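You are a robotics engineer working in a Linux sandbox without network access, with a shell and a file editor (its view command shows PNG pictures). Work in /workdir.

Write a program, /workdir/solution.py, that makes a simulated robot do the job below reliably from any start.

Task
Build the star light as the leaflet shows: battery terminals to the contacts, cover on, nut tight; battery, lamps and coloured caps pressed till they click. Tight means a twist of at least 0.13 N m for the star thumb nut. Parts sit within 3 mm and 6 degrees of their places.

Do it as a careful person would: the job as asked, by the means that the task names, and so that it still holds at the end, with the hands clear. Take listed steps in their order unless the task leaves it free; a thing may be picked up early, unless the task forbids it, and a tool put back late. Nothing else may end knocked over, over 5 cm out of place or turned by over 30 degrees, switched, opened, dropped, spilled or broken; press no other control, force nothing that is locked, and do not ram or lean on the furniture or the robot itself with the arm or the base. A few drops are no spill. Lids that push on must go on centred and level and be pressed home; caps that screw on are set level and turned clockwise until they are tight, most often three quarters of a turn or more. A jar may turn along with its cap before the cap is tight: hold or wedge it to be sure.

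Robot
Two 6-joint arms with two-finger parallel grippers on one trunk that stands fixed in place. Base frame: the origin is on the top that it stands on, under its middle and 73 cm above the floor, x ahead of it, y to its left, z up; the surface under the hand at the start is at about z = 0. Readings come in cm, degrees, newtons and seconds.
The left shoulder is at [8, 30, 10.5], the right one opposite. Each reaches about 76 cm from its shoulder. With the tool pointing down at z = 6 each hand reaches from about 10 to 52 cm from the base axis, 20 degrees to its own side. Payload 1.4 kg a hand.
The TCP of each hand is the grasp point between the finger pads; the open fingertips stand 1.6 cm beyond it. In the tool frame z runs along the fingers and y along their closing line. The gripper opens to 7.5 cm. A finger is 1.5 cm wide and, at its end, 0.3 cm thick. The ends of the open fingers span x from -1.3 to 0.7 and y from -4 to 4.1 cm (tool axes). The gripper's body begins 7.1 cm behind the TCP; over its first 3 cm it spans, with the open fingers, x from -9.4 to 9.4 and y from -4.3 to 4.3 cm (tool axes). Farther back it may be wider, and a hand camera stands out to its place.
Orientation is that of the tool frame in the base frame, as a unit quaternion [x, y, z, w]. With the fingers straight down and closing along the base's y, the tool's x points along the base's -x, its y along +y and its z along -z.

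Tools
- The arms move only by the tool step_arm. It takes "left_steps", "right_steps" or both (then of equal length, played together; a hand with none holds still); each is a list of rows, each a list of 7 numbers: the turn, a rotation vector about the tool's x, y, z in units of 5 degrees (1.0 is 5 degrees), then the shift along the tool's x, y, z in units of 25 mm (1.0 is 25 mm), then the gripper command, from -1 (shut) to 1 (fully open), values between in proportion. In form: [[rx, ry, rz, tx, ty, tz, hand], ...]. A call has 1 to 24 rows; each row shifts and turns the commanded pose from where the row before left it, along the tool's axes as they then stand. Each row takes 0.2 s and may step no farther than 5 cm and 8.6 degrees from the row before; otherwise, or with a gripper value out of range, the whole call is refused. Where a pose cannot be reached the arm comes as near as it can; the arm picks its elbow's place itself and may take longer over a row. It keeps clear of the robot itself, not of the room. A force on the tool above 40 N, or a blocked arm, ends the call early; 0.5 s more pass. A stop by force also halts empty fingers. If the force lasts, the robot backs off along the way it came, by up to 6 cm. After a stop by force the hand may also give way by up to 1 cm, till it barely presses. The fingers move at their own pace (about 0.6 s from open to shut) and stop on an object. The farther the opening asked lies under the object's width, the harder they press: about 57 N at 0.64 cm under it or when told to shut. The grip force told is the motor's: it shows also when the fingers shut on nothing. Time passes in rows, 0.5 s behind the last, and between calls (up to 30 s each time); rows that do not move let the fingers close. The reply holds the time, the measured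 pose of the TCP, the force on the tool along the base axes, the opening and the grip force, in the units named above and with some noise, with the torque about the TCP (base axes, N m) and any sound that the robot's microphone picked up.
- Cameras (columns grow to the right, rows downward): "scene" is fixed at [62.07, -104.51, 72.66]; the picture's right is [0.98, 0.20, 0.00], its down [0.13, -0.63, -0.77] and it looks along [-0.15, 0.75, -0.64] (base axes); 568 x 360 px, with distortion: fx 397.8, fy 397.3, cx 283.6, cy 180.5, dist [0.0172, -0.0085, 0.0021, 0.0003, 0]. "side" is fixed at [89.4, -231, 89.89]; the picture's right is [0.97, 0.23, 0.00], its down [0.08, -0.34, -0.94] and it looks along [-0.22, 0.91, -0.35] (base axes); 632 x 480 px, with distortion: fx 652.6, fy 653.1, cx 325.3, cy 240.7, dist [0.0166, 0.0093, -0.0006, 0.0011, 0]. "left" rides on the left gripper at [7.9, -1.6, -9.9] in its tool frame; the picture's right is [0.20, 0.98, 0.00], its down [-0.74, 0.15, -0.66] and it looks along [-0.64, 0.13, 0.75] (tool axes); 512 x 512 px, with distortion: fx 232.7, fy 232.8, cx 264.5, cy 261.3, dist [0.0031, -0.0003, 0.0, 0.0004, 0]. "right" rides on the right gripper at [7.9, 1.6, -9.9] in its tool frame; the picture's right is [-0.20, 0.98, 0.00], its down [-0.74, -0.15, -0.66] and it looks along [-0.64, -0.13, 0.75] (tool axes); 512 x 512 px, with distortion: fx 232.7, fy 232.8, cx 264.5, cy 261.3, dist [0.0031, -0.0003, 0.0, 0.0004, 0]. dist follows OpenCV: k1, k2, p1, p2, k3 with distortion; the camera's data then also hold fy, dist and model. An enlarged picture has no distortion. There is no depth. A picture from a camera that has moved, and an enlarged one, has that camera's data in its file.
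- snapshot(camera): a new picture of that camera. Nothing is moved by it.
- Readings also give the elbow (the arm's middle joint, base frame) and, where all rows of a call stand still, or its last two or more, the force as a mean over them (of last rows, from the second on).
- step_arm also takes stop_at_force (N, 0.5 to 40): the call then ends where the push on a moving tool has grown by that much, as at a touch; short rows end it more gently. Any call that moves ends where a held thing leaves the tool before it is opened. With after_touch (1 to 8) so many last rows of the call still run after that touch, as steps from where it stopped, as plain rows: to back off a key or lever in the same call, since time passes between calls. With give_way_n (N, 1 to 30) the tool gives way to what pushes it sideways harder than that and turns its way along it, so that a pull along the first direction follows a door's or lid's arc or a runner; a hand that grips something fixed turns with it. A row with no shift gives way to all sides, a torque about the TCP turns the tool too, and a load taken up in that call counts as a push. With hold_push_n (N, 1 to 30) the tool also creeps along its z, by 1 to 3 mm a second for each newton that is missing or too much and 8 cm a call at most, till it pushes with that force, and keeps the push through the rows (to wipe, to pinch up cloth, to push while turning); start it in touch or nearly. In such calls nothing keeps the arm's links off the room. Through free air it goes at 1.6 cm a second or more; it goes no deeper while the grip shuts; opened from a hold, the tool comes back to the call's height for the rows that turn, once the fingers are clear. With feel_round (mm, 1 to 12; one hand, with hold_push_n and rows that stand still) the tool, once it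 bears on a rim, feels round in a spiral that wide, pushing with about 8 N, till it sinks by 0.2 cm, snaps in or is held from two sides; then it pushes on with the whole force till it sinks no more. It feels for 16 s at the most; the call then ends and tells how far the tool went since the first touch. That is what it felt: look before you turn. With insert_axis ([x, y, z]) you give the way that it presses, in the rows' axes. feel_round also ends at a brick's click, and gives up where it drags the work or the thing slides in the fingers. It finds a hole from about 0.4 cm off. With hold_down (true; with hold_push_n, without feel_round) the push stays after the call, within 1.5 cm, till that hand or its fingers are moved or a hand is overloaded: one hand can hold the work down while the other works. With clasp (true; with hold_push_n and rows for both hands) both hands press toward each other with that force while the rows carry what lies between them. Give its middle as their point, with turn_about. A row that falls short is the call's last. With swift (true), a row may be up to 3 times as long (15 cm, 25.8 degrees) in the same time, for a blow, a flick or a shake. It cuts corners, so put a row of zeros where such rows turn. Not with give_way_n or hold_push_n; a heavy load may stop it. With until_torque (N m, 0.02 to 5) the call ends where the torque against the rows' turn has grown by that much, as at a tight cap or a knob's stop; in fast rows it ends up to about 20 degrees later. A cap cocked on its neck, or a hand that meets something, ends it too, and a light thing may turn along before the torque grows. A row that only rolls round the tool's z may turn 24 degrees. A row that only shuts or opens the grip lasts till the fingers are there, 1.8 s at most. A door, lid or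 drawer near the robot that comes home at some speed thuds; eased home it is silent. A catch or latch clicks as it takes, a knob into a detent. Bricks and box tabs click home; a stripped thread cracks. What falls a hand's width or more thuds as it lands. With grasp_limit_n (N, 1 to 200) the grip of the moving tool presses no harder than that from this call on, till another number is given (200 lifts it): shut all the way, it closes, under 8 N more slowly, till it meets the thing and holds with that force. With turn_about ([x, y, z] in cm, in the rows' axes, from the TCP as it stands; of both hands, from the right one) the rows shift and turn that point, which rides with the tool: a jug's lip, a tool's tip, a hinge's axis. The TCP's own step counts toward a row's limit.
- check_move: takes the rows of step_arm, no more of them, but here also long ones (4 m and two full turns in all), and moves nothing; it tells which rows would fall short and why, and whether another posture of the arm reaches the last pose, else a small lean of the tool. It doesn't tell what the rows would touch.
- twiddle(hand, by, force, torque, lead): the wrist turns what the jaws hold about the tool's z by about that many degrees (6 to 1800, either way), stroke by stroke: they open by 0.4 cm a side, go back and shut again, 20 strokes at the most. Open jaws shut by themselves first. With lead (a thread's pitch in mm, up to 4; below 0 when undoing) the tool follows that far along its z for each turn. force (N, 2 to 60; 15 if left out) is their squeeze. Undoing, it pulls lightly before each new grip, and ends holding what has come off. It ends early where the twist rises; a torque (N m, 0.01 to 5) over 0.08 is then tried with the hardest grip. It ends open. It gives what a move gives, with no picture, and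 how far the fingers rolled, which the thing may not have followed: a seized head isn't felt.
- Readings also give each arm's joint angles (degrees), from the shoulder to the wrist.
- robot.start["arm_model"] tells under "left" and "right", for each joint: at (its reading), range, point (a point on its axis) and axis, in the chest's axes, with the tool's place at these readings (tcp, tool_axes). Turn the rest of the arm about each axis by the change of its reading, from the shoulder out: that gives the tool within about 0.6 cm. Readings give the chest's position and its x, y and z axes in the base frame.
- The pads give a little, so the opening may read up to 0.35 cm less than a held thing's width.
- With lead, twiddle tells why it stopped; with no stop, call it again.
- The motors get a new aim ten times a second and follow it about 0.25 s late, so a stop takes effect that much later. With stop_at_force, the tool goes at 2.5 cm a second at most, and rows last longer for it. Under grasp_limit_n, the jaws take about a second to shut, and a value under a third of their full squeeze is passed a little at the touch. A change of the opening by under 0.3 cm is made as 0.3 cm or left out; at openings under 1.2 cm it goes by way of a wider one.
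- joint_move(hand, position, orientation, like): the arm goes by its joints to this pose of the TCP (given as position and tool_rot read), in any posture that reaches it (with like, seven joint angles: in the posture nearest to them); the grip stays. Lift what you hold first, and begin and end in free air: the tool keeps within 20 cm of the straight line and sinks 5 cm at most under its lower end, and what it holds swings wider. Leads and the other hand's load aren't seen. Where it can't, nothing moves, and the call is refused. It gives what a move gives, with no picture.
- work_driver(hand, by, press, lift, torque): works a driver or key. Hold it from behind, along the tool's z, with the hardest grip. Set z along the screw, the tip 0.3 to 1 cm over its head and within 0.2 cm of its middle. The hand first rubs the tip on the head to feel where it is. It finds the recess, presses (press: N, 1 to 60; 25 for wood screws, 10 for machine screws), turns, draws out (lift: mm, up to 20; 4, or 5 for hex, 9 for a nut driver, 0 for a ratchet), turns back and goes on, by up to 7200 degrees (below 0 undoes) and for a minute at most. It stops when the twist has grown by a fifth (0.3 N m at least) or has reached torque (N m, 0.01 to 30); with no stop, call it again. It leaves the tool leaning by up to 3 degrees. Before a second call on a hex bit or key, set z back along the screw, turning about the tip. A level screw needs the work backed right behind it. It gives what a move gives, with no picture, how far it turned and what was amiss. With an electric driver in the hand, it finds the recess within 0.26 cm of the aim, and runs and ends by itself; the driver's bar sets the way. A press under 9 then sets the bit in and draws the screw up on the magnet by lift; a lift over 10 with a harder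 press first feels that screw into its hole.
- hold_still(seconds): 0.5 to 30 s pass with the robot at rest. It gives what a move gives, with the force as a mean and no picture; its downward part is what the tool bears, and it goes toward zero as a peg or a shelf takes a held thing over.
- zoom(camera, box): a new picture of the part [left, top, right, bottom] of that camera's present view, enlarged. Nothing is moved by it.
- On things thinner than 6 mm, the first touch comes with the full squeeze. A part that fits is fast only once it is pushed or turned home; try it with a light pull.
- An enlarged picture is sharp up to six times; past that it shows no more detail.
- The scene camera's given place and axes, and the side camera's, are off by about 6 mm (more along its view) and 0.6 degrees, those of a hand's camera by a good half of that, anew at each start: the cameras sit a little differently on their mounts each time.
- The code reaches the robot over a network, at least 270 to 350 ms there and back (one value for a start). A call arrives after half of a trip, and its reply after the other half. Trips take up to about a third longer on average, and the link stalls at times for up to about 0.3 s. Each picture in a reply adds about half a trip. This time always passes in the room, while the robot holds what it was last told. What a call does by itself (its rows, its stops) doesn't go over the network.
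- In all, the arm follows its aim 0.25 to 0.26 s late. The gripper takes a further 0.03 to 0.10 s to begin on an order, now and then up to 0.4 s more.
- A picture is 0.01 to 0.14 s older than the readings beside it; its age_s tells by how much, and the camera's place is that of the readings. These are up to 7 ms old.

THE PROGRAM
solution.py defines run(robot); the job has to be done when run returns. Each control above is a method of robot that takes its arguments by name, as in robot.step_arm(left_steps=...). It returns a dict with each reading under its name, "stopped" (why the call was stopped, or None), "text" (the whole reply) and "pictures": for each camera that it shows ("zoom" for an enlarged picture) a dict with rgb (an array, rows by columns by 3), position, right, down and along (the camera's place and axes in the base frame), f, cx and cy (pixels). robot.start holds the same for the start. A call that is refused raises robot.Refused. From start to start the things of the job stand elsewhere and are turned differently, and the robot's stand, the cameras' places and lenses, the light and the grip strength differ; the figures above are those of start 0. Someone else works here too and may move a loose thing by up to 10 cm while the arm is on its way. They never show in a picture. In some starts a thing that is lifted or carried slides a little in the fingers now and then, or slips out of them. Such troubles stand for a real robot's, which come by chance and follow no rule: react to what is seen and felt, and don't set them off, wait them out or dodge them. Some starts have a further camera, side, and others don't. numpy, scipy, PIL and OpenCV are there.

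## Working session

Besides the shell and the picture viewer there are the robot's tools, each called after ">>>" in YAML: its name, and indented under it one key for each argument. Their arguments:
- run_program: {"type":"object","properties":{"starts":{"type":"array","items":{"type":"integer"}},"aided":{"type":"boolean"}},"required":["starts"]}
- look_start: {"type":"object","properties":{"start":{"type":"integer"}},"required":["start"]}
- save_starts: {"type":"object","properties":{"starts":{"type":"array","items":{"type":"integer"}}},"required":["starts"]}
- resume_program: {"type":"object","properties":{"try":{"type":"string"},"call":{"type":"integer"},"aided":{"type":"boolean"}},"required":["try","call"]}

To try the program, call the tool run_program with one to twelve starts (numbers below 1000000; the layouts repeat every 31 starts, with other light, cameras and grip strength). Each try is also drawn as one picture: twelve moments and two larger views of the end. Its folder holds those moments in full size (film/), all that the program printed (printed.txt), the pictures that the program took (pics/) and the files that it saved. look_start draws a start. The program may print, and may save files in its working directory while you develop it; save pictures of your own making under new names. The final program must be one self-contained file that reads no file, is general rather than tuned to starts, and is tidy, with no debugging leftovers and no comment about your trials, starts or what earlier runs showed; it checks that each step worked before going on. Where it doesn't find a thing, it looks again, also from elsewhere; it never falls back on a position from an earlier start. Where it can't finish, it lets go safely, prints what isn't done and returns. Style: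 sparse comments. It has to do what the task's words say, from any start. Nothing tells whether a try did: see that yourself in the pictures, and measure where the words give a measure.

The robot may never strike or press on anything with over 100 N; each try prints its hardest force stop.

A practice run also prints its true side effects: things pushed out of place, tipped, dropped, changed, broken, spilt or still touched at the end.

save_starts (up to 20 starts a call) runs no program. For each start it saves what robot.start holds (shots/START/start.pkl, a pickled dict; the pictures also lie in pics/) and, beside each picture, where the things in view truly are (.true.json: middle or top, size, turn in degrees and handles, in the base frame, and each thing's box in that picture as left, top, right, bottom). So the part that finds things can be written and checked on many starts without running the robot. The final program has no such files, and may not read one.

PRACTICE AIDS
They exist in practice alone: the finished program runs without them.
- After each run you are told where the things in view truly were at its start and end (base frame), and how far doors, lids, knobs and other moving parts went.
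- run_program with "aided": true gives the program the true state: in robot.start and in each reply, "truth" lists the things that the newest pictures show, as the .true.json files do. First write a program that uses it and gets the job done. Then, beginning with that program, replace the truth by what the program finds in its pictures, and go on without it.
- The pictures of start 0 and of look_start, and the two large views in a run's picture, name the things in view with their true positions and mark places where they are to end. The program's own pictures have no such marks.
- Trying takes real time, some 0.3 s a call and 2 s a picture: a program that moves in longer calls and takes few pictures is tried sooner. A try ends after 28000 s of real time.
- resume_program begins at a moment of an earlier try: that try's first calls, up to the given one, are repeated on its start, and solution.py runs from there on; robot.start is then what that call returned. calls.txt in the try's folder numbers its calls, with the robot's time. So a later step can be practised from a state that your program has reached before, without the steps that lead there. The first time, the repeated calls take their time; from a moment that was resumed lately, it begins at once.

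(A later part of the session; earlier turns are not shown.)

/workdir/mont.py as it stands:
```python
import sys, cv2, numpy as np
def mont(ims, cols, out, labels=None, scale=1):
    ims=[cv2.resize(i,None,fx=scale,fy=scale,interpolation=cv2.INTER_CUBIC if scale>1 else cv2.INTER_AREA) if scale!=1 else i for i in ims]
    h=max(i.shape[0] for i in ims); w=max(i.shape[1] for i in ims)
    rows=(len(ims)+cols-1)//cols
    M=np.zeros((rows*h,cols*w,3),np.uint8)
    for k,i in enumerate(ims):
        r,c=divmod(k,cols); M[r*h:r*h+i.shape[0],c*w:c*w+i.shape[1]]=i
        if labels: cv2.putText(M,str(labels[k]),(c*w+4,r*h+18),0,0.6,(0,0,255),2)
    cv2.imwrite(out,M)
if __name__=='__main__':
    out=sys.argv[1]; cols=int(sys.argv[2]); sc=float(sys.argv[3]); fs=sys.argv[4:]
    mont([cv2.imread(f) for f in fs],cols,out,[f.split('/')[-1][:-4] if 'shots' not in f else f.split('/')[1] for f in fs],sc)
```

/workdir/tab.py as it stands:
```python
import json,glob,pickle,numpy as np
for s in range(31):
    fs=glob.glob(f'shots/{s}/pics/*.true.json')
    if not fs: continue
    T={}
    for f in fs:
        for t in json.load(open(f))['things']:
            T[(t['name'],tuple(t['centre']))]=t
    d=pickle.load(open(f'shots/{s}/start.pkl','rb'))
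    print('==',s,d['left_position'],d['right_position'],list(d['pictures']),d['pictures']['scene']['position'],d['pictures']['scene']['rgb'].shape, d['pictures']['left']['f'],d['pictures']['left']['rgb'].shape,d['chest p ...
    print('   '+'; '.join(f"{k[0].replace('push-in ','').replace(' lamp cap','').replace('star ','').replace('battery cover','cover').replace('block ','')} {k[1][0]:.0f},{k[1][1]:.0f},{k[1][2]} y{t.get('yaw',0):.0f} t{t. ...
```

```bash
cd /workdir; ls -R runs/003_start0 | head -60; head -c 2500 runs/003_start0/printed.txt; cat runs/003_start0/calls.txt
```

```text
runs/003_start0:
calls.txt
film
film.png
pics
printed.txt
solution.py

runs/003_start0/film:
00_0s.png
01_0s.png
02_0s.png
03_0s.png
04_0s.png
05_0s.png
06_5s.png
07_5s.png
08_5s.png
09_5s.png
10_5s.png
11_5s.png

runs/003_start0/pics:
000_left.json
000_left.png
000_right.json
000_right.png
000_scene.json
000_scene.png
000_side.json
000_side.png
001_zoom.json
001_zoom.png
002_zoom.json
002_zoom.png
003_zoom.json
003_zoom.png
004_zoom.json
004_zoom.png
005_zoom.json
005_zoom.png
006_zoom.json
006_zoom.png
007_zoom.json
007_zoom.png
008_zoom.json
008_zoom.png
009_zoom.json
009_zoom.png
010_zoom.json
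010_zoom.png
{'position': array([  62.07, -104.51,   72.66]), 'right': array([0.9803, 0.1974, 0.    ]), 'down': array([ 0.1263, -0.6272, -0.7686]), 'along': array([-0.1517,  0.7534, -0.6398]), 'f': 767.7, 'cx': 21.8, 'cy': 242.5, 'age_s': 0.038, 'rgb': (357, 568, 3)}
{'position': array([  62.07, -104.51,   72.66]), 'right': array([0.9803, 0.1974, 0.    ]), 'down': array([ 0.1263, -0.6272, -0.7686]), 'along': array([-0.1517,  0.7534, -0.6398]), 'f': 1776.1, 'cx': -323.4, 'cy': 92.1, 'age_s': 0.04, 'rgb': (357, 568, 3)}
{'position': array([  62.07, -104.51,   72.66]), 'right': array([0.9803, 0.1974, 0.    ]), 'down': array([ 0.1263, -0.6272, -0.7686]), 'along': array([-0.1517,  0.7534, -0.6398]), 'f': 1776.1, 'cx': -168.0, 'cy': 449.2, 'age_s': 0.022, 'rgb': (357, 568, 3)}
{'position': array([  62.07, -104.51,   72.66]), 'right': array([0.9803, 0.1974, 0.    ]), 'down': array([ 0.1263, -0.6272, -0.7686]), 'along': array([-0.1517,  0.7534, -0.6398]), 'f': 1671.6, 'cx': -412.9, 'cy': 359.7, 'age_s': 0.048, 'rgb': (357, 568, 3)}
{'position': array([  62.07, -104.51,   72.66]), 'right': array([0.9803, 0.1974, 0.    ]), 'down': array([ 0.1263, -0.6272, -0.7686]), 'along': array([-0.1517,  0.7534, -0.6398]), 'f': 1670.0, 'cx': -78.2, 'cy': 275.3, 'age_s': 0.05, 'rgb': (357, 568, 3)}
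{'position': array([  62.07, -104.51,   72.66]), 'right': array([0.9803, 0.1974, 0.    ]), 'down': array([ 0.1263, -0.6272, -0.7686]), 'along': array([-0.1517,  0.7534, -0.6398]), 'f': 1577.3, 'cx': 337.8, 'cy': 200.5, 'age_s': 0.049, 'rgb': (357, 568, 3)}
{'position': array([  62.07, -104.51,   72.66]), 'right': array([0.9803, 0.1974, 0.    ]), 'down': array([ 0.1263, -0.6272, -0.7686]), 'along': array([-0.1517,  0.7534, -0.6398]), 'f': 3151.9, 'cx': 352.0, 'cy': 242.2, 'age_s': 0.045, 'rgb': (357, 568, 3)}
{'position': array([  62.07, -104.51,   72.66]), 'right': array([0.9803, 0.1974, 0.    ]), 'down': array([ 0.1263, -0.6272, -0.7686]), 'along': array([-0.1517,  0.7534, -0.6398]), 'f': 2364.9, 'cx': 691.4, 'cy': 419.7, 'age_s': 0.037, 'rgb': (357, 568, 3)}
{'position': array([  62.07, -104.51,   72.66]), 'right': array([0.9803, 0.1974, 0.    ]), 'down': array([ 0.1263, -0.6272, -0.7686]), 'along': array([-0.1517,  0.7534, -0.6398]), 'f': 2837.2, 'cx': 380.9, 'cy': 575.4, 'age_s': 0.029, 'rgb': (357, 568, 3)}
{'position': array([  62.07, -104.51,   72.66]), 'right': array([0.9803, 0.1974, 0.    ]), 'down': array([ 0.1263, -0.6272, -0.7686]), 'along': array([-0.1517,  0.7534, -0.6398]), 'f': 17791 0.2 s zoom
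2 0.7 s zoom
3 1.1 s zoom
4 1.6 s zoom
5 2.1 s zoom
6 2.6 s zoom
7 3.1 s zoom
8 3.6 s zoom
9 4.0 s zoom
10 4.5 s zoom
```

```bash
cd /workdir; python3 mont.py view/a.png 3 1 runs/003_start0/pics/00[1-9]_zoom.png
```

```text
(no output)
```

View /workdir/view/a.png

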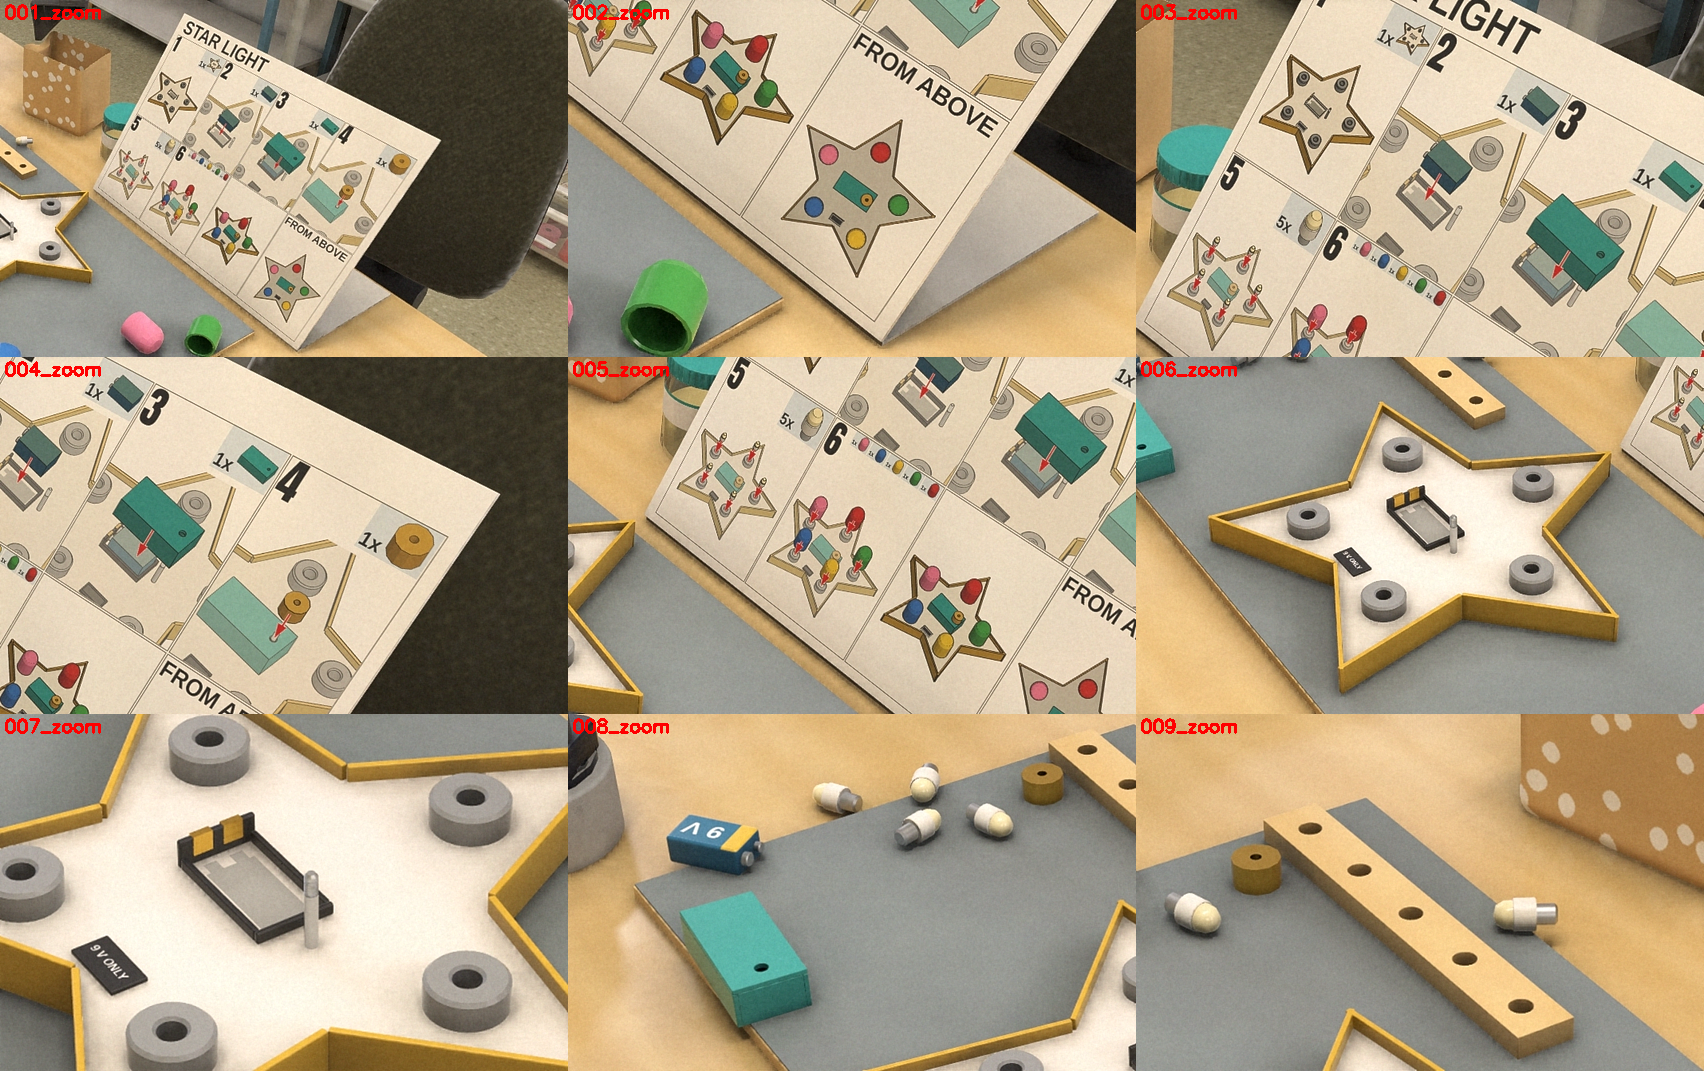

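```bash
cd /workdir
python3 - <<'E'
import json,glob,pickle,numpy as np
for s in (1,2,13,28):
    for t in json.load(open(f'shots/{s}/pics/000_scene.true.json'))['things']:
        if 'light' in t['name']: print(s,t)
names=set()
for f in glob.glob('shots/*/pics/*.true.json'):
    for t in json.load(open(f))['things']: names.add((t['name'],tuple(t.get('size',()))))
print(names)
for s in (1,2,14):
    d=pickle.load(open(f'shots/{s}/start.pkl','rb'))
    print(d['arm_model']['right'])
from scipy.spatial.transform import Rotation as Ro
for s in (0,1,2,3,4,6):
    d=pickle.load(open(f'shots/{s}/start.pkl','rb'))
    for h in ('left','right'):
        R=Ro.from_quat(d[h+'_tool_rot']).as_matrix(); p=np.array(d[h+'_position']); c=d['pictures'][h]
        print(s,h,(R.T@(c['position']-p)).round(2),(R.T@c['right']).round(3),(R.T@c['along']).round(3),c['f'],c['cx'],c['cy'],c['dist'])
E
```

```text
1 {'name': 'star light case', 'centre': [43.6, -17.2, 3.3], 'size': [30.5, 29.0, 4.8], 'yaw': -45.0, 'tilt': 0, 'foot_top_z': [0.9, 5.7], 'box': [232, 148, 330, 239]}
1 {'name': 'star light kit board', 'centre': [43.3, -17.5, 1.1], 'size': [68.0, 32.0, 2.1], 'yaw': -45.0, 'tilt': 0, 'foot_top_z': [0.0, 2.1], 'box': [167, 109, 392, 324]}
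2 {'name': 'star light case', 'centre': [43.6, -17.2, 3.3], 'size': [30.5, 29.0, 4.8], 'yaw': -45.0, 'tilt': 0, 'foot_top_z': [0.9, 5.7], 'box': [217, 168, 351, 248]}
2 {'name': 'star light kit board', 'centre': [43.3, -17.5, 1.1], 'size': [68.0, 32.0, 2.1], 'yaw': -45.0, 'tilt': 0, 'foot_top_z': [0.0, 2.1], 'box': [151, 135, 378, 338]}
13 {'name': 'star light case', 'centre': [40.0, -20.8, 3.3], 'size': [30.5, 29.0, 4.8], 'yaw': -45.0, 'tilt': 0, 'foot_top_z': [0.9, 5.7], 'box': [213, 142, 345, 231]}
13 {'name': 'star light kit board', 'centre': [39.8, -21.0, 1.1], 'size': [68.0, 32.0, 2.1], 'yaw': -45.0, 'tilt': 0, 'foot_top_z': [0.0, 2.1], 'box': [161, 108, 454, 321]}
28 {'name': 'star light case', 'centre': [40.0, -20.8, 3.3], 'size': [30.5, 29.0, 4.8], 'yaw': -45.0, 'tilt': 0, 'foot_top_z': [0.9, 5.7], 'box': [224, 160, 346, 259]}
28 {'name': 'star light kit board', 'centre': [39.8, -21.0, 1.1], 'size': [68.0, 32.0, 2.1], 'yaw': -45.0, 'tilt': 0, 'foot_top_z': [0.0, 2.1], 'box': [126, 137, 439, 329]}
{('kraft party bag', ()), ('favour jar lid', (7.1, 7.1, 1.4)), ('star thumb nut', (2.4, 2.4, 1.4)), ('block battery', (4.8, 2.6, 1.7)), ('blue lamp cap', (3.9, 3.7, 4.6)), ('red lamp cap', (3.9, 3.7, 4.6)), ('green lamp cap', (3.9, 3.7, 4.6)), ('favour jar', (7.2, 7.1, 8.5)), ('yellow lamp cap', (3.9, 3.7, 4.6)), ('pink lamp cap', (3.9, 3.7, 4.6)), ('star battery cover', (8.0, 4.0, 2.3)), ('star light kit board', (68.0, 32.0, 2.1)), ('push-in lamp', (1.6, 1.6, 3.0)), ('star light case', (30.5, 29.0, 4.8))}
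{'at': [0.26, 24.96, 0.0, 71.86, 82.76, 89.56, 0.72], 'range': [[-148.0, 173.0], [-88.0, 118.0], [0.0, 0.0], [2.0, 175.0], [-88.0, 88.0], [2.0, 178.0], [-118.0, 118.0]], 'point': [[6.0, -30.0, -4.09], [8.0, -29.99, 0.0], [8.0, -29.99, 0.0], [19.14, -29.94, 23.94], [44.18, -29.82, 26.99], [48.18, -29.81, 19.62], [44.26, -29.8, 16.06]], 'axis': [[0.0, 0.0, 1.0], [-0.0046, 1.0, 0.0], [0.0, 0.0, 0.0], [-0.0046, 1.0, 0.0], [-0.0046, 1.0, 0.0], [-1.0, -0.0046, -0.0074], [0.0074, 0.0077, -0.9999]], 'slides': [False, False, False, False, False, False, False], 'tcp': [39.96, -29.66, 2.93], 'tool_axes': [[-0.9999, 0.0079, -0.0073], [0.0078, 0.9999, 0.0078], [0.0074, 0.0077, -0.9999]]}
{'at': [0.21, 24.99, 0.0, 71.62, 82.9, 89.54, 0.84], 'range': [[-148.0, 173.0], [-88.0, 118.0], [0.0, 0.0], [2.0, 175.0], [-88.0, 88.0], [2.0, 178.0], [-118.0, 118.0]], 'point': [[6.0, -30.0, -4.09], [8.0, -29.99, 0.0], [8.0, -29.99, 0.0], [19.15, -29.95, 23.93], [44.18, -29.86, 27.07], [48.19, -29.84, 19.71], [44.27, -29.83, 16.14]], 'axis': [[0.0, 0.0, 1.0], [-0.0037, 1.0, 0.0], [0.0, 0.0, 0.0], [-0.0037, 1.0, 0.0], [-0.0037, 1.0, 0.0], [-1.0, -0.0037, -0.0086], [0.0086, 0.0081, -0.9999]], 'slides': [False, False, False, False, False, False, False], 'tcp': [39.99, -29.68, 3.01], 'tool_axes': [[-0.9999, 0.0109, -0.0085], [0.0108, 0.9999, 0.0082], [0.0086, 0.0081, -0.9999]]}
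{'at': [-58.25, 22.26, 0.0, 80.31, 77.39, 90.38, -57.68], 'range': [[-148.0, 173.0], [-88.0, 118.0], [0.0, 0.0], [2.0, 175.0], [-88.0, 88.0], [2.0, 178.0], [-118.0, 118.0]], 'point': [[6.0, -30.0, -4.09], [7.05, -31.7, 0.0], [7.05, -31.7, 0.0], [12.32, -40.2, 24.44], [25.59, -61.65, 24.96], [27.67, -65.01, 17.57], [25.57, -61.67, 14.03]], 'axis': [[0.0, 0.0, 1.0], [0.8503, 0.5262, 0.0], [0.0, 0.0, 0.0], [0.8503, 0.5262, 0.0], [0.8503, 0.5262, 0.0], [-0.5262, 0.8503, -0.0007], [-0.0052, -0.0041, -1.0]], 'slides': [False, False, False, False, False, False, False], 'tcp': [21.1, -61.68, 0.96], 'tool_axes': [[-0.9999, 0.0099, 0.0052], [0.0099, 0.9999, -0.0041], [-0.0052, -0.0041, -1.0]]}
0 left [ 7.82 -1.62 -9.89] [0.201 0.98  0.   ] [-0.645  0.132  0.753] 232.7 264.5 261.3 [ 0.0031 -0.0003  0.      0.0004  0.    ]
0 right [ 7.96  1.71 -9.93] [-0.204  0.979 -0.001] [-0.643 -0.133  0.754] 232.7 264.5 261.3 [ 0.0031 -0.0003  0.      0.0004  0.    ]
1 left [ 7.94 -1.53 -9.84] [0.205 0.979 0.002] [-0.644  0.133  0.754] 232.7 264.5 261.3 [ 0.0031 -0.0003  0.      0.0004  0.    ]
1 right [ 7.98  1.54 -9.91] [-0.202  0.979 -0.001] [-0.645 -0.132  0.753] 232.7 264.5 261.3 [ 0.0031 -0.0003  0.      0.0004  0.    ]
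2 left [ 7.89 -1.73 -9.87] [0.202 0.979 0.001] [-0.643  0.132  0.755] 232.7 264.5 261.3 [ 0.0031 -0.0003  0.      0.0004  0.    ]
2 right [ 7.82  1.68 -9.92] [-0.204  0.979  0.   ] [-0.643 -0.134  0.754] 232.7 264.5 261.3 [ 0.0031 -0.0003  0.      0.0004  0.    ]
3 left [ 7.83 -1.74 -9.88] [ 0.204  0.979 -0.001] [-0.643  0.135  0.754] 232.7 264.5 261.3 [ 0.0031 -0.0003  0.      0.0004  0.    ]
3 right [ 7.91  1.71 -9.94] [-0.203  0.979 -0.002] [-0.643 -0.132  0.755] 232.7 264.5 261.3 [ 0.0031 -0.0003  0.      0.0004  0.    ]
4 left [ 7.93 -1.71 -9.9 ] [0.201 0.979 0.004] [-0.642  0.129  0.755] 232.7 264.5 261.3 [ 0.0031 -0.0003  0.      0.0004  0.    ]
4 right [ 7.83  1.67 -9.91] [-0.206  0.978  0.003] [-0.643 -0.138  0.754] 232.7 264.5 261.3 [ 0.0031 -0.0003  0.      0.0004  0.    ]
6 left [ 8.02 -1.69 -9.86] [0.202 0.979 0.001] [-0.643  0.132  0.754] 232.7 264.5 261.3 [ 0.0031 -0.0003  0.      0.0004  0.    ]
6 right [ 7.83  1.64 -9.87] [-0.205  0.979  0.001] [-0.643 -0.136  0.753] 232.7 264.5 261.3 [ 0.0031 -0.0003  0.      0.0004  0.    ]
```

>>> save_starts:
  starts: [31,32,33,62,1000,1001]

```text
shots/31: start.pkl, pics/000_scene.true.json, pics/000_right.true.json, pics/000_left.true.json, pics/000_side.true.json
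shots/32: start.pkl, pics/000_scene.true.json, pics/000_right.true.json, pics/000_left.true.json, pics/000_side.true.json
shots/33: start.pkl, pics/000_scene.true.json, pics/000_right.true.json, pics/000_left.true.json, pics/000_side.true.json
shots/62: start.pkl, pics/000_scene.true.json, pics/000_right.true.json, pics/000_left.true.json, pics/000_side.true.json
shots/1000: start.pkl, pics/000_scene.true.json, pics/000_right.true.json, pics/000_left.true.json, pics/000_side.true.json
shots/1001: start.pkl, pics/000_scene.true.json, pics/000_right.true.json, pics/000_left.true.json, pics/000_side.true.json
```

```bash
cd /workdir; sed -i 's/for s in range(31):/import sys\nfor s in map(int,sys.argv[1:]):/' tab.py; python3 tab.py 0 31 62 1 32 8 1000 9 1001 | cut -c1-420; python3 mont.py view/a.png 3 1 shots/{0,31,62,1,32,33,8,1000,1001}/pics/000_scene.png
```

```text
== 0 [39.91, 29.66, 13.31] [19.02, -52.38, 13.23] ['scene', 'right', 'left', 'side'] [  62.07 -104.51   72.66] (360, 568, 3) 232.7 (512, 512, 3) [0.0, 0.02, 10.52]
   battery 12,-1,1.8 y172 t0; blue 48,-44,2.8 y5 t90; favour jar 58,8,4.3 y135 t0; favour jar lid 58,8,8.1 y135 t0; green 72,-34,2.8 y165 t90; kraft party bag 46,20,6.0 y0 tNone; pink 65,-36,2.8 y45 t90; lamp 16,6,0.8 y-105 t90; lamp 21,7,1.7 y-173 t90; lamp 22,3,1.7 y-26 t90; lamp 26,4,1.7 y-118 t90; lamp 41,7,1.7 y104 t90; red 60,-46,2.8 y-68 t90; cover 17,-12,2.1 y-49 t0; thumb nut 27,9,1.6 y165 t0; yellow 63,-58,
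== 31 [39.93, 29.66, 13.33] [19.01, -52.36, 13.25] ['scene', 'right', 'left', 'side'] [ 54.65 -86.19  94.63] (360, 568, 3) 232.7 (512, 512, 3) [0.0, -0.0, 10.5]
   battery 12,-1,1.8 y172 t0; blue 48,-44,2.8 y5 t90; favour jar 58,8,4.3 y135 t0; favour jar lid 58,8,8.1 y135 t0; green 72,-34,2.8 y165 t90; kraft party bag 46,20,6.0 y0 tNone; pink 65,-36,2.8 y45 t90; lamp 16,6,0.8 y-105 t90; lamp 21,7,1.7 y-173 t90; lamp 22,3,1.7 y-26 t90; lamp 26,4,1.7 y-118 t90; lamp 41,7,1.7 y104 t90; red 60,-46,2.8 y-68 t90; cover 17,-12,2.1 y-49 t0; thumb nut 27,9,1.6 y165 t0; yellow 63,-58,
== 62 [39.92, 29.66, 13.29] [19.01, -52.35, 13.24] ['scene', 'right', 'left', 'side'] [  73.41 -121.49  105.06] (360, 568, 3) 232.7 (512, 512, 3) [0.0, -0.02, 10.49]
   battery 12,-1,1.8 y172 t0; blue 48,-44,2.8 y5 t90; favour jar 58,8,4.3 y135 t0; favour jar lid 58,8,8.1 y135 t0; green 72,-34,2.8 y165 t90; kraft party bag 46,20,6.0 y0 tNone; pink 65,-36,2.8 y45 t90; lamp 16,6,0.8 y-105 t90; lamp 21,7,1.7 y-173 t90; lamp 22,3,1.7 y-26 t90; lamp 26,4,1.7 y-118 t90; lamp 41,7,1.7 y104 t90; red 60,-46,2.8 y-68 t90; cover 17,-12,2.1 y-49 t0; thumb nut 27,9,1.6 y165 t0; yellow 63,-58,
== 1 [39.94, 29.65, 13.38] [39.97, -29.67, 13.42] ['scene', 'right', 'left', 'side'] [ 96.76 -24.94  92.13] (360, 568, 3) 232.7 (512, 512, 3) [-0.0, -0.02, 10.51]
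   battery 16,-5,1.8 y-141 t0; blue 56,-47,2.8 y-100 t90; green 53,-34,2.8 y146 t90; kraft party bag 46,23,6.5 y0 tNone; pink 69,-36,2.8 y176 t90; lamp 20,-6,1.7 y-16 t90; lamp 20,-1,1.7 y-64 t90; lamp 27,10,1.7 y-99 t90; lamp 33,19,0.8 y74 t90; lamp 35,-1,1.7 y-36 t90; red 51,-42,2.8 y-103 t90; cover 26,4,2.1 y128 t0; light case 44,-17,3.3 y-45 t0; light kit board 43,-18,1.1 y-45 t0; thumb nut 18,-13,1.6 y26 t0; yel
== 32 [39.96, 29.62, 13.39] [39.95, -29.66, 13.41] ['scene', 'right', 'left', 'side'] [124.57  12.09 110.88] (360, 568, 3) 232.7 (512, 512, 3) [-0.0, 0.0, 10.52]
   battery 16,-5,1.8 y-141 t0; blue 56,-47,2.8 y-100 t90; green 53,-34,2.8 y146 t90; kraft party bag 46,23,6.4 y0 tNone; pink 69,-36,2.8 y176 t90; lamp 20,-6,1.7 y-16 t90; lamp 20,-1,1.7 y-64 t90; lamp 27,10,1.7 y-99 t90; lamp 33,19,0.8 y74 t90; lamp 35,-1,1.7 y-36 t90; red 51,-42,2.8 y-103 t90; cover 26,4,2.1 y128 t0; light case 44,-17,3.3 y-45 t0; light kit board 43,-18,1.1 y-45 t0; thumb nut 18,-13,1.6 y26 t0; yel
== 8 [30.87, 29.72, 12.78] [39.97, -29.6, 12.75] ['scene', 'right', 'left', 'side'] [-44.79  -1.8   67.56] (360, 568, 3) 232.7 (512, 512, 3) [0.0, 0.0, 10.49]
   battery 18,-10,1.8 y-155 t0; blue 73,-31,2.8 y-8 t90; green 64,-26,2.8 y-137 t90; kraft party bag 46,19,5.9 y0 tNone; pink 51,-40,2.8 y56 t90; lamp 20,-20,0.8 y98 t90; lamp 25,16,0.8 y-11 t90; lamp 26,-2,1.7 y-101 t90; lamp 34,-2,1.7 y-38 t90; lamp 40,10,0.9 y-12 t77; red 70,-39,2.8 y-131 t90; cover 23,5,2.1 y63 t0; light case 44,-17,3.3 y-45 t0; light kit board 43,-18,1.1 y-45 t0; thumb nut 12,-2,1.6 y-77 t0; yel
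== 1000 [30.87, 29.71, 12.79] [40.0, -29.62, 12.74] ['scene', 'right', 'left', 'side'] [83.2  13.85 94.23] (360, 568, 3) 232.7 (512, 512, 3) [-0.0, -0.0, 10.5]
   battery 18,-10,1.8 y-155 t0; blue 73,-31,2.8 y-8 t90; green 64,-26,2.8 y-137 t90; kraft party bag 46,19,5.9 y0 tNone; pink 51,-40,2.8 y56 t90; lamp 20,-20,0.8 y98 t90; lamp 25,16,0.8 y-11 t90; lamp 26,-2,1.7 y-101 t90; lamp 34,-2,1.7 y-38 t90; lamp 40,10,0.9 y-12 t77; red 70,-39,2.8 y-131 t90; cover 23,5,2.1 y63 t0; light case 44,-17,3.3 y-45 t0; light kit board 43,-18,1.1 y-45 t0; thumb nut 12,-2,1.6 y-77 t0; yel
== 9 [39.9, 29.69, 12.4] [18.39, -52.61, 11.75] ['scene', 'right', 'left', 'side'] [  78.73 -126.97   99.68] (360, 568, 3) 232.7 (512, 512, 3) [0.01, -0.02, 10.52]
   battery 25,10,1.8 y120 t0; blue 58,-34,2.8 y35 t90; favour jar 58,8,4.3 y135 t0; favour jar lid 58,8,8.1 y135 t0; green 73,-34,2.8 y110 t90; kraft party bag 46,22,5.9 y0 tNone; pink 67,-55,1.9 y96 t90; lamp 11,-7,1.7 y-66 t90; lamp 16,-10,1.7 y-162 t90; lamp 20,7,1.7 y21 t90; lamp 35,2,1.7 y-72 t90; lamp 44,9,0.8 y30 t90; red 50,-44,2.8 y-53 t90; cover 26,-3,2.1 y-137 t0; thumb nut 33,15,1.6 y-49 t0; yellow 64,-38
== 1001 [39.93, 29.68, 12.41] [18.36, -52.6, 11.75] ['scene', 'right', 'left', 'side'] [ 73.66 -95.8   82.39] (360, 568, 3) 232.7 (512, 512, 3) [0.0, -0.0, 10.5]
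   battery 25,10,1.8 y120 t0; blue 58,-34,2.8 y35 t90; favour jar 58,8,4.3 y135 t0; favour jar lid 58,8,8.1 y135 t0; green 73,-34,2.8 y110 t90; kraft party bag 46,22,5.9 y0 tNone; pink 67,-55,1.9 y96 t90; lamp 11,-7,1.7 y-66 t90; lamp 16,-10,1.7 y-162 t90; lamp 20,7,1.7 y21 t90; lamp 35,2,1.7 y-72 t90; lamp 44,9,0.8 y30 t90; red 50,-44,2.8 y-53 t90; cover 26,-3,2.1 y-137 t0; thumb nut 33,15,1.6 y-49 t0; yellow 64,-38
```

View /workdir/view/a.png

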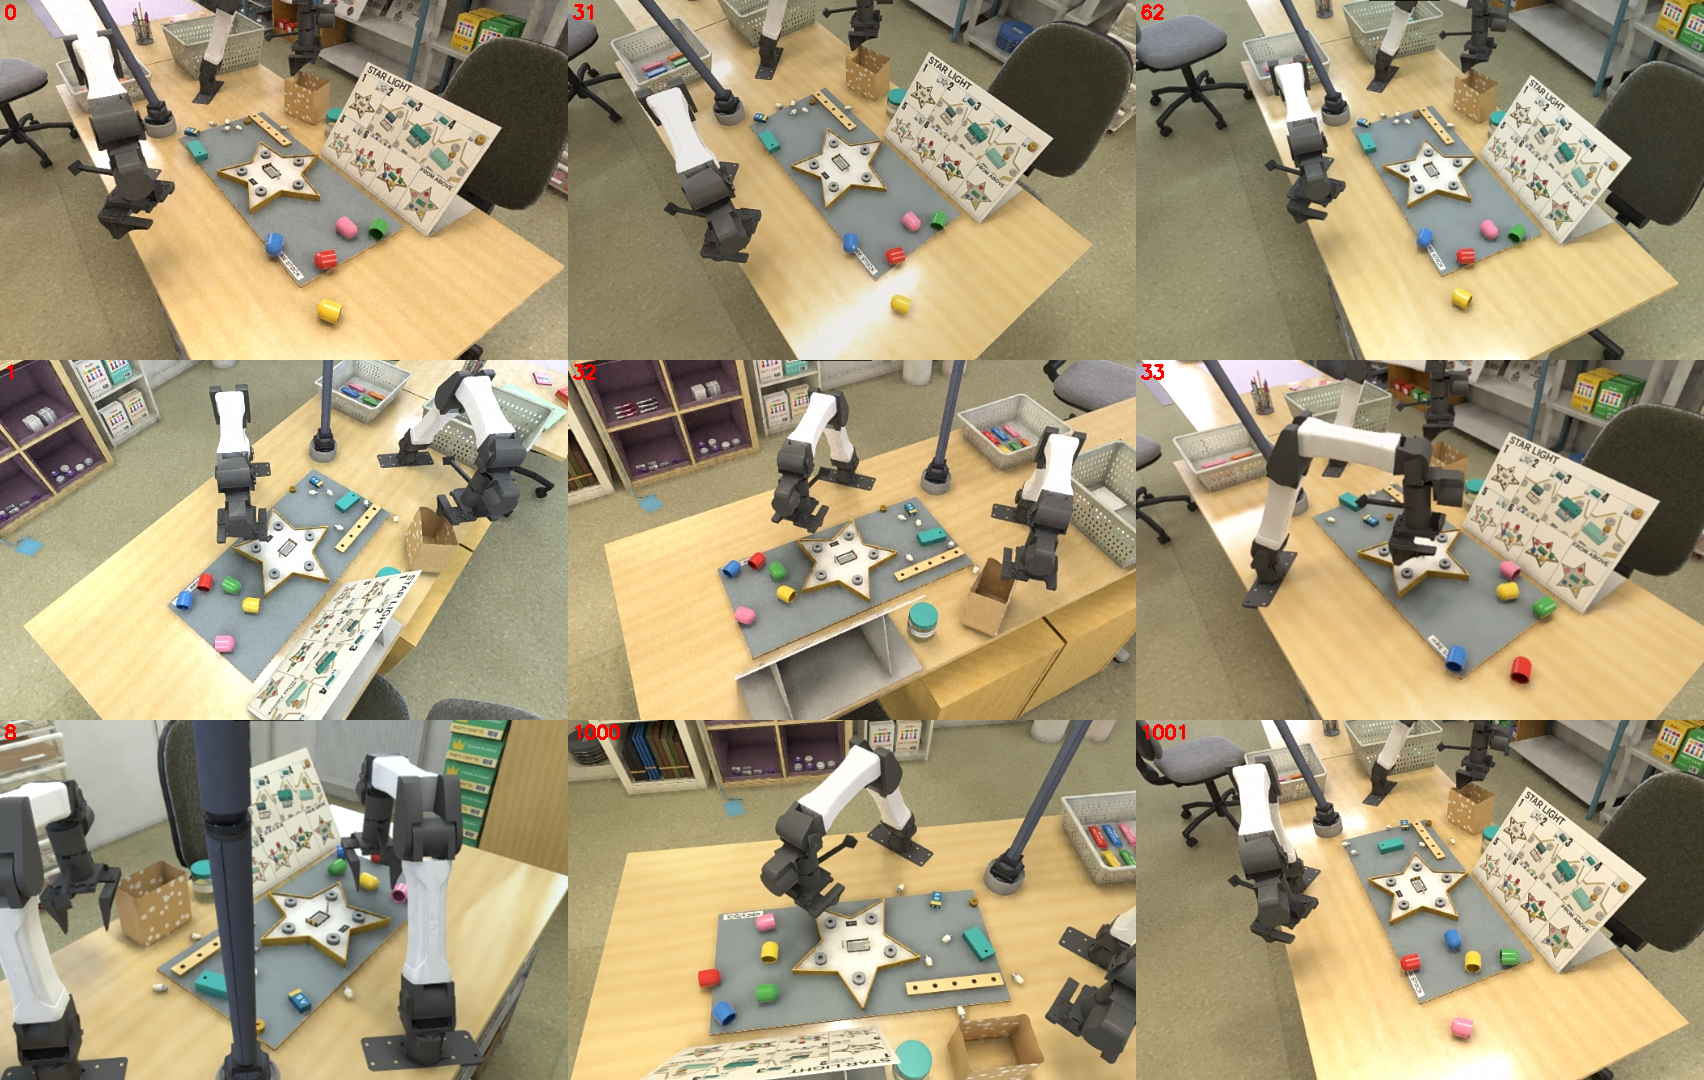

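```bash
mkdir -p /workdir/dev; cd /workdir; cat > dev/kin.py <<'E'
import numpy as np
from scipy.spatial.transform import Rotation as Rot
D=np.pi/180
BASE={'left':np.array([6.,30.,10.5]),'right':np.array([6.,-30.,10.5])}
SIGN={'left':np.array([-1,1,1,1,-1,-1.]),'right':np.ones(6)}
LO=np.array([-148,-88,2,-88,2,-118.]);HI=np.array([173,118,175,88,178,118.])
L1,L2,BEND,L3=26.4,25.224,13.76,7.4
TOOL=np.array([4.4,0,16.7])
def rv(v): return Rot.from_rotvec(v).as_matrix()
def Rx(a): c,s=np.cos(a*D),np.sin(a*D); return np.array([[1,0,0],[0,c,-s],[0,s,c]])
def Ry(a): c,s=np.cos(a*D),np.sin(a*D); return np.array([[c,0,s],[0,1,0],[-s,0,c]])
def Rz(a): c,s=np.cos(a*D),np.sin(a*D); return np.array([[c,-s,0],[s,c,0],[0,0,1]])
def pose(R,p):
    T=np.eye(4);T[:3,:3]=R;T[:3,3]=p;return T
def inv(T): return pose(T[:3,:3].T,-T[:3,:3].T@T[:3,3])
def fk(h,q,pts=False):
    A=Rz(q[0]); s=BASE[h]+A@[2,0,0]
    e=s+A@Ry(q[1])@[0,0,L1]
    w4=e+A@Ry(q[1]+q[2]-BEND)@[0,0,L2]
    B=A@Ry(q[1]+q[2]+q[3]); w=w4+B@[0,0,L3]
    R=B@Rx(q[4]-90)@Rz(q[5])
    T=pose(R,w+R@TOOL)
    return (T,[s,e,w4,w]) if pts else T
def ik(h,T):
    R=T[:3,:3]; w=T[:3,3]-R@TOOL-BASE[h]
    q1=np.arctan2(w[1],w[0])/D
    A=Rz(q1); M=A.T@R; w=A.T@w
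    t=np.arctan2(M[0,2],M[2,2])/D
    if t<-0: t+=360
    M=Ry(t).T@M
    q5=np.arctan2(-M[1,2],M[2,2])/D
    M=Rx(q5).T@M
    q6=np.arctan2(M[1,0],M[0,0])/D
    x=w[0]-2-L3*np.sin(t*D); z=w[2]-L3*np.cos(t*D)
    c=(x*x+z*z-L1*L1-L2*L2)/(2*L1*L2)
    if abs(c)>1: return None
    a=np.arccos(c)
    q2=(np.arctan2(x,z)-np.arctan2(L2*np.sin(a),L1+L2*np.cos(a)))/D
    q3=a/D+BEND
    return np.array([q1,q2,q3,t-q2-q3,q5+90,q6])
def margin(q): return -99 if q is None else min((q-LO).min(),(HI-q).min())
def read_q(r,h):
    q=np.array(r[h+'_joint angles'],float)[[0,1,3,4,5,6]]
    if h=='left': q=np.array([-q[0],q[1],q[2],q[3],180-q[4],-q[5]])
    return q
def read_T(r,h): return pose(Rot.from_quat(r[h+'_tool_rot']).as_matrix(),r[h+'_position'])
DOWN=np.array([[-1.,0,0],[0,1,0],[0,0,-1]])
def orient(yaw=0,tilt=0,az=0):
    return Rz(az)@Ry(-tilt)@Rz(-az)@Rz(yaw)@DOWN
def dT(A,B):
    return np.r_[B[:3,3]-A[:3,3],Rot.from_matrix(B[:3,:3]@A[:3,:3].T).as_rotvec()/D]
if __name__=='__main__':
    import pickle
    for s in (0,1,7,14,17):
        d=pickle.load(open(f'/workdir/shots/{s}/start.pkl','rb'))
        for h in ('left','right'):
            q=read_q(d,h);T=read_T(d,h)
            print(h,dT(fk(h,q),T).round(2),(ik(h,T)-q).round(2))
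E
python3 dev/kin.py
cat > dev/lib.py <<'E'
import sys,time,pickle
sys.path.insert(0,'/workdir/dev')
from kin import *
np.set_printoptions(suppress=True,linewidth=200,precision=2)
class Arm:
    def __init__(s,robot,h):
        s.robot=robot;s.h=h;s.r=robot.start;s.cmd=read_T(s.r,h);s.g=s.r[h+'_grip_width']/3.75-1
    @property
    def T(s): return read_T(s.r,s.h)
    @property
    def q(s): return read_q(s.r,s.h)
    def rows(s,path):
        out=[];c=s.cmd
        for T in path:
            d=inv(c)@T
            out.append([float(v) for v in np.r_[Rot.from_matrix(d[:3,:3]).as_rotvec()/D/5,d[:3,3]/2.5,s.g]]);c=T
        return out
    def play(s,path,**kw):
        for i in range(0,len(path),24):
            p=path[i:i+24]
            s.r=s.robot.step_arm(**{s.h+'_steps':s.rows(p)},**kw);s.cmd=p[-1]
            if s.r['stopped']: print('STOP',s.r['stopped']);break
        return s.r
    def line(s,T,v=2.5,w=7,still=0,**kw):
        d=dT(s.cmd,T);n=max(1,int(np.ceil(max(np.linalg.norm(d[:3])/v,np.linalg.norm(d[3:])/w))))
        return s.play([pose(rv(d[3:]*D*k/n)@s.cmd[:3,:3],s.cmd[:3,3]+d[:3]*k/n) for k in range(1,n+1)]+[T]*still,**kw)
    def joint(s,T,v=3.5,w=7,still=0):
        a=ik(s.h,s.cmd);b=ik(s.h,T);n=1
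        while True:
            P=[fk(s.h,a+(b-a)*k/n) for k in range(n+1)]
            if all(np.linalg.norm(dT(x,y)[:3])<v and np.linalg.norm(dT(x,y)[3:])<w for x,y in zip(P,P[1:])): break
            n+=1
        return s.play(P[1:]+[T]*still)
E
cat > solution.py <<'E'
import sys; sys.path.insert(0,'/workdir/dev')
from lib import *
def run(robot):
    a=Arm(robot,'right')
    t=time.time()
    def rep(tag):
        print(tag,'clock',a.r['clock'],'err',dT(a.cmd,a.T),'dq',a.q-ik(a.h,a.cmd),'F',a.r['right_ft_force'],list(a.r['pictures']),round(time.time()-t,1))
    a.line(a.cmd); rep('zero'); print(a.r['text'])
    for i in range(3): a.line(a.cmd); rep('zero')
    a.joint(pose(orient(0),[35,-25,15])); rep('move')
    for i in range(2): a.line(a.cmd,still=3); rep('zero')
    for ax in range(3):
        for sg in (1,1,1,1,1,1,-1,-1,-1,-1,-1,-1):
            T=a.cmd.copy();T[ax,3]+=sg*0.15;a.line(T);rep(f'{ax}{sg:+d}')
    a.line(pose(orient(30,30,0),[45,-25,15]),v=4.9,w=8.5);rep('big')
    a.line(pose(orient(0,0,0),[35,-25,15]),v=4.9,w=8.5);rep('big')
    print(robot.check_move(right_steps=[[0,0,18,4,0,0,1]])['text'])
E
```

```text
left [-0.03  0.03  0.07  0.04  0.05  0.16] [ 0.04  0.01 -0.16  0.2  -0.04 -0.12]
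right [ 0.01 -0.    0.05 -0.01 -0.02  0.03] [ 0.01 -0.01 -0.1   0.09 -0.01 -0.02]
left [-0.03  0.04  0.1   0.05  0.04 -0.04] [ 0.03 -0.01 -0.2   0.26 -0.05  0.07]
right [ 0.04 -0.02  0.1  -0.06 -0.05 -0.06] [-0.01  0.09 -0.38  0.24  0.06  0.05]
left [ 0.   -0.02  0.08  0.05 -0.06  0.06] [-0.06 -0.05 -0.13  0.12 -0.05 -0.12]
right [-0.01 -0.01  0.08  0.06  0.05 -0.06] [-0.04  0.05 -0.24  0.24 -0.06  0.02]
left [ 0.   -0.    0.07  0.06 -0.06  0.06] [-0.02 -0.04 -0.11  0.09 -0.06 -0.08]
right [-0.04 -0.03  0.1  -0.02  0.   -0.07] [-0.08  0.01 -0.24  0.21  0.01 -0.01]
left [ 0.04 -0.02  0.1  -0.16 -0.15 -0.03] [ 0.03 -0.02 -0.23  0.1   0.16  0.06]
right [-0.    0.    0.11 -0.07 -0.08  0.04] [-0.02 -0.11 -0.15  0.15 -0.03 -0.06]
```

>>> run_program:
  starts: [1]

```text
start 1: the program ran to its end; ended at 49 s after 46 calls; force stops 0; side effects: desk bag is still touched; picture: runs/005_start1/film.png
truly, at the start (base frame, cm): star battery cover middle [25.5, 4.0, 2.1], turned 128.0 degrees; block battery middle [15.8, -4.7, 1.8], turned -141.0 degrees; star thumb nut middle [18.0, -13.3, 1.6], turned 26.0 degrees; push-in lamp middle [20.5, -1.1, 1.7], turned -64.0 degrees; red lamp cap middle [50.7, -41.9, 2.8], turned -103.0 degrees; push-in lamp middle [35.2, -0.6, 1.7], turned -36.0 degrees; green lamp cap middle [52.9, -34.4, 2.8], turned 146.0 degrees; push-in lamp middle [20.0, -6.5, 1.7], turned -16.0 degrees; yellow lamp cap middle [59.0, -29.5, 2.8], turned -13.0 degrees; push-in lamp middle [32.8, 18.8, 0.8], turned 74.0 degrees; blue lamp cap middle [55.6, -47.4, 2.8], turned -100.0 degrees; push-in lamp middle [26.7, 10.2, 1.7], turned -99.0 degrees; pink lamp cap middle [68.9, -36.5, 2.8], turned 176.0 degrees; kraft party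 bag middle [45.8, 23.3, 6.5]; star light case middle [43.6, -17.2, 3.3], turned -45.0 degrees; star light kit board middle [43.3, -17.5, 1.1], turned -45.0 degrees
truly, at the end (base frame, cm): star battery cover middle [25.5, 4.0, 2.1], turned 128.0 degrees; block battery middle [15.8, -4.7, 1.8], turned -141.0 degrees; star thumb nut middle [18.0, -13.3, 1.6], turned 26.0 degrees; push-in lamp middle [20.5, -1.1, 1.7], turned -64.0 degrees; red lamp cap middle [50.7, -41.9, 2.8], turned -103.0 degrees; push-in lamp middle [35.2, -0.6, 1.7], turned -36.0 degrees; green lamp cap middle [52.9, -34.4, 2.8], turned 146.0 degrees; push-in lamp middle [20.0, -6.5, 1.7], turned -16.0 degrees; yellow lamp cap middle [59.0, -29.5, 2.8], turned -13.0 degrees; push-in lamp middle [32.8, 18.8, 0.8], turned 74.0 degrees; blue lamp cap middle [55.6, -47.4, 2.8], turned -100.0 degrees; push-in lamp middle [26.7, 10.2, 1.7], turned -99.0 degrees; pink lamp cap middle [68.9, -36.5, 2.8], turned 176.0 degrees; kraft party bag middle [45.7, 23.1, 6.4]; star light case middle [43.6, -17.2, 3.3], turned -45.0 degrees; star light kit board middle [43.3, -17.5, 1.1], turned -45.0 degrees
.06  0.05 -0.    0.23 -0.11  0.11] dq [-0.07 -0.26  0.47 -0.41 -0.3  -0.17] F [-1.9, 0.3, -0.1] [] 28.7
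1-1 clock 28.6 err [-0.05  0.1  -0.    0.23 -0.11  0.  ] dq [ 0.08 -0.2   0.4  -0.4  -0.3   0.08] F [-1.9, 0.4, -1.8] [] 29.7
1-1 clock 29.6 err [-0.01  0.17  0.01  0.34 -0.11 -0.23] dq [ 0.13 -0.14  0.33 -0.38 -0.3   0.33] F [0.7, 0.2, 0.7] [] 30.6
1-1 clock 30.6 err [-0.07  0.14 -0.02  0.34  0.   -0.46] dq [ 0.08 -0.19  0.46 -0.37 -0.3   0.48] F [3.6, 1.0, 2.4] [] 31.7
1-1 clock 31.6 err [-0.11  0.14 -0.09  0.34  0.11 -0.46] dq [ 0.13 -0.24  0.69 -0.35 -0.3   0.53] F [5.0, 1.4, 1.3] [] 32.8
1-1 clock 32.6 err [-0.11  0.24 -0.08  0.34  0.23 -0.46] dq [ 0.19 -0.18  0.52 -0.34 -0.3   0.69] F [1.1, 0.5, -0.8] [] 33.6
2+1 clock 33.6 err [-0.04  0.18 -0.15  0.34  0.   -0.46] dq [ 0.09 -0.13  0.82 -0.59 -0.3   0.59] F [-1.3, 0.5, -1.9] [] 34.7
2+1 clock 34.6 err [ 0.02  0.22 -0.14  0.34 -0.23 -0.34] dq [ 0.19 -0.27  0.72 -0.85 -0.3   0.59] F [-1.2, 0.1, -3.2] [] 35.7
2+1 clock 35.6 err [ 0.09  0.19 -0.09  0.34 -0.34 -0.46] dq [ 0.09 -0.22  0.63 -0.81 -0.3   0.59] F [-1.8, 0.6, -2.7] [] 36.7
2+1 clock 36.6 err [ 0.11  0.18 -0.07  0.46 -0.46 -0.46] dq [ 0.09 -0.27  0.54 -0.87 -0.3   0.49] F [-3.2, 0.1, -2.4] [] 37.9
2+1 clock 37.6 err [ 0.14  0.15 -0.05  0.46 -0.57 -0.46] dq [-0.01 -0.33  0.55 -0.93 -0.3   0.49] F [-4.2, -0.3, -2.8] [] 38.9
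2+1 clock 38.6 err [ 0.11  0.14 -0.06  0.34 -0.46 -0.46] dq [-0.01 -0.28  0.57 -0.89 -0.3   0.49] F [-4.2, 0.6, -2.3] [] 39.9
2-1 clock 39.6 err [ 0.06  0.11  0.05  0.34 -0.34 -0.46] dq [-0.01 -0.33  0.35 -0.53 -0.3   0.49] F [1.4, 0.9, 2.5] [] 41.0
2-1 clock 40.6 err [-0.03  0.1   0.1   0.23 -0.23 -0.46] dq [-0.01 -0.27  0.24 -0.17 -0.3   0.49] F [1.1, 1.1, 1.8] [] 42.0
2-1 clock 41.6 err [-0.04  0.09  0.24  0.23 -0.11 -0.46] dq [-0.01 -0.22 -0.17  0.19 -0.3   0.39] F [2.0, 0.9, 1.4] [] 43.3
2-1 clock 42.6 err [-0.17  0.1   0.1   0.23  0.34 -0.46] dq [ 0.09 -0.17  0.22  0.15 -0.3   0.49] F [3.5, 0.4, 1.7] [] 44.3
2-1 clock 43.6 err [-0.11  0.08  0.11  0.23  0.23 -0.46] dq [-0.01 -0.13  0.12  0.11 -0.3   0.39] F [2.5, 1.0, 1.8] [] 45.4
2-1 clock 44.6 err [-0.13  0.09  0.08  0.23  0.23 -0.46] dq [-0.01 -0.08  0.12  0.06 -0.3   0.39] F [3.3, 1.1, 2.6] [] 46.4
big clock 46.4 err [-0.72  0.07 -0.45  0.77  2.18 -1.41] dq [ 0.03  0.57 -0.21  1.9  -0.35  1.79] F [5.0, 0.1, 1.6] [] 48.3
big clock 48.2 err [ 0.51 -0.24  0.03 -0.34 -1.37  1.26] dq [-0.11 -0.28  0.12 -1.24  0.6  -1.41] F [-3.8, 0.2, -2.5] [] 50.5
every row is in reach
```

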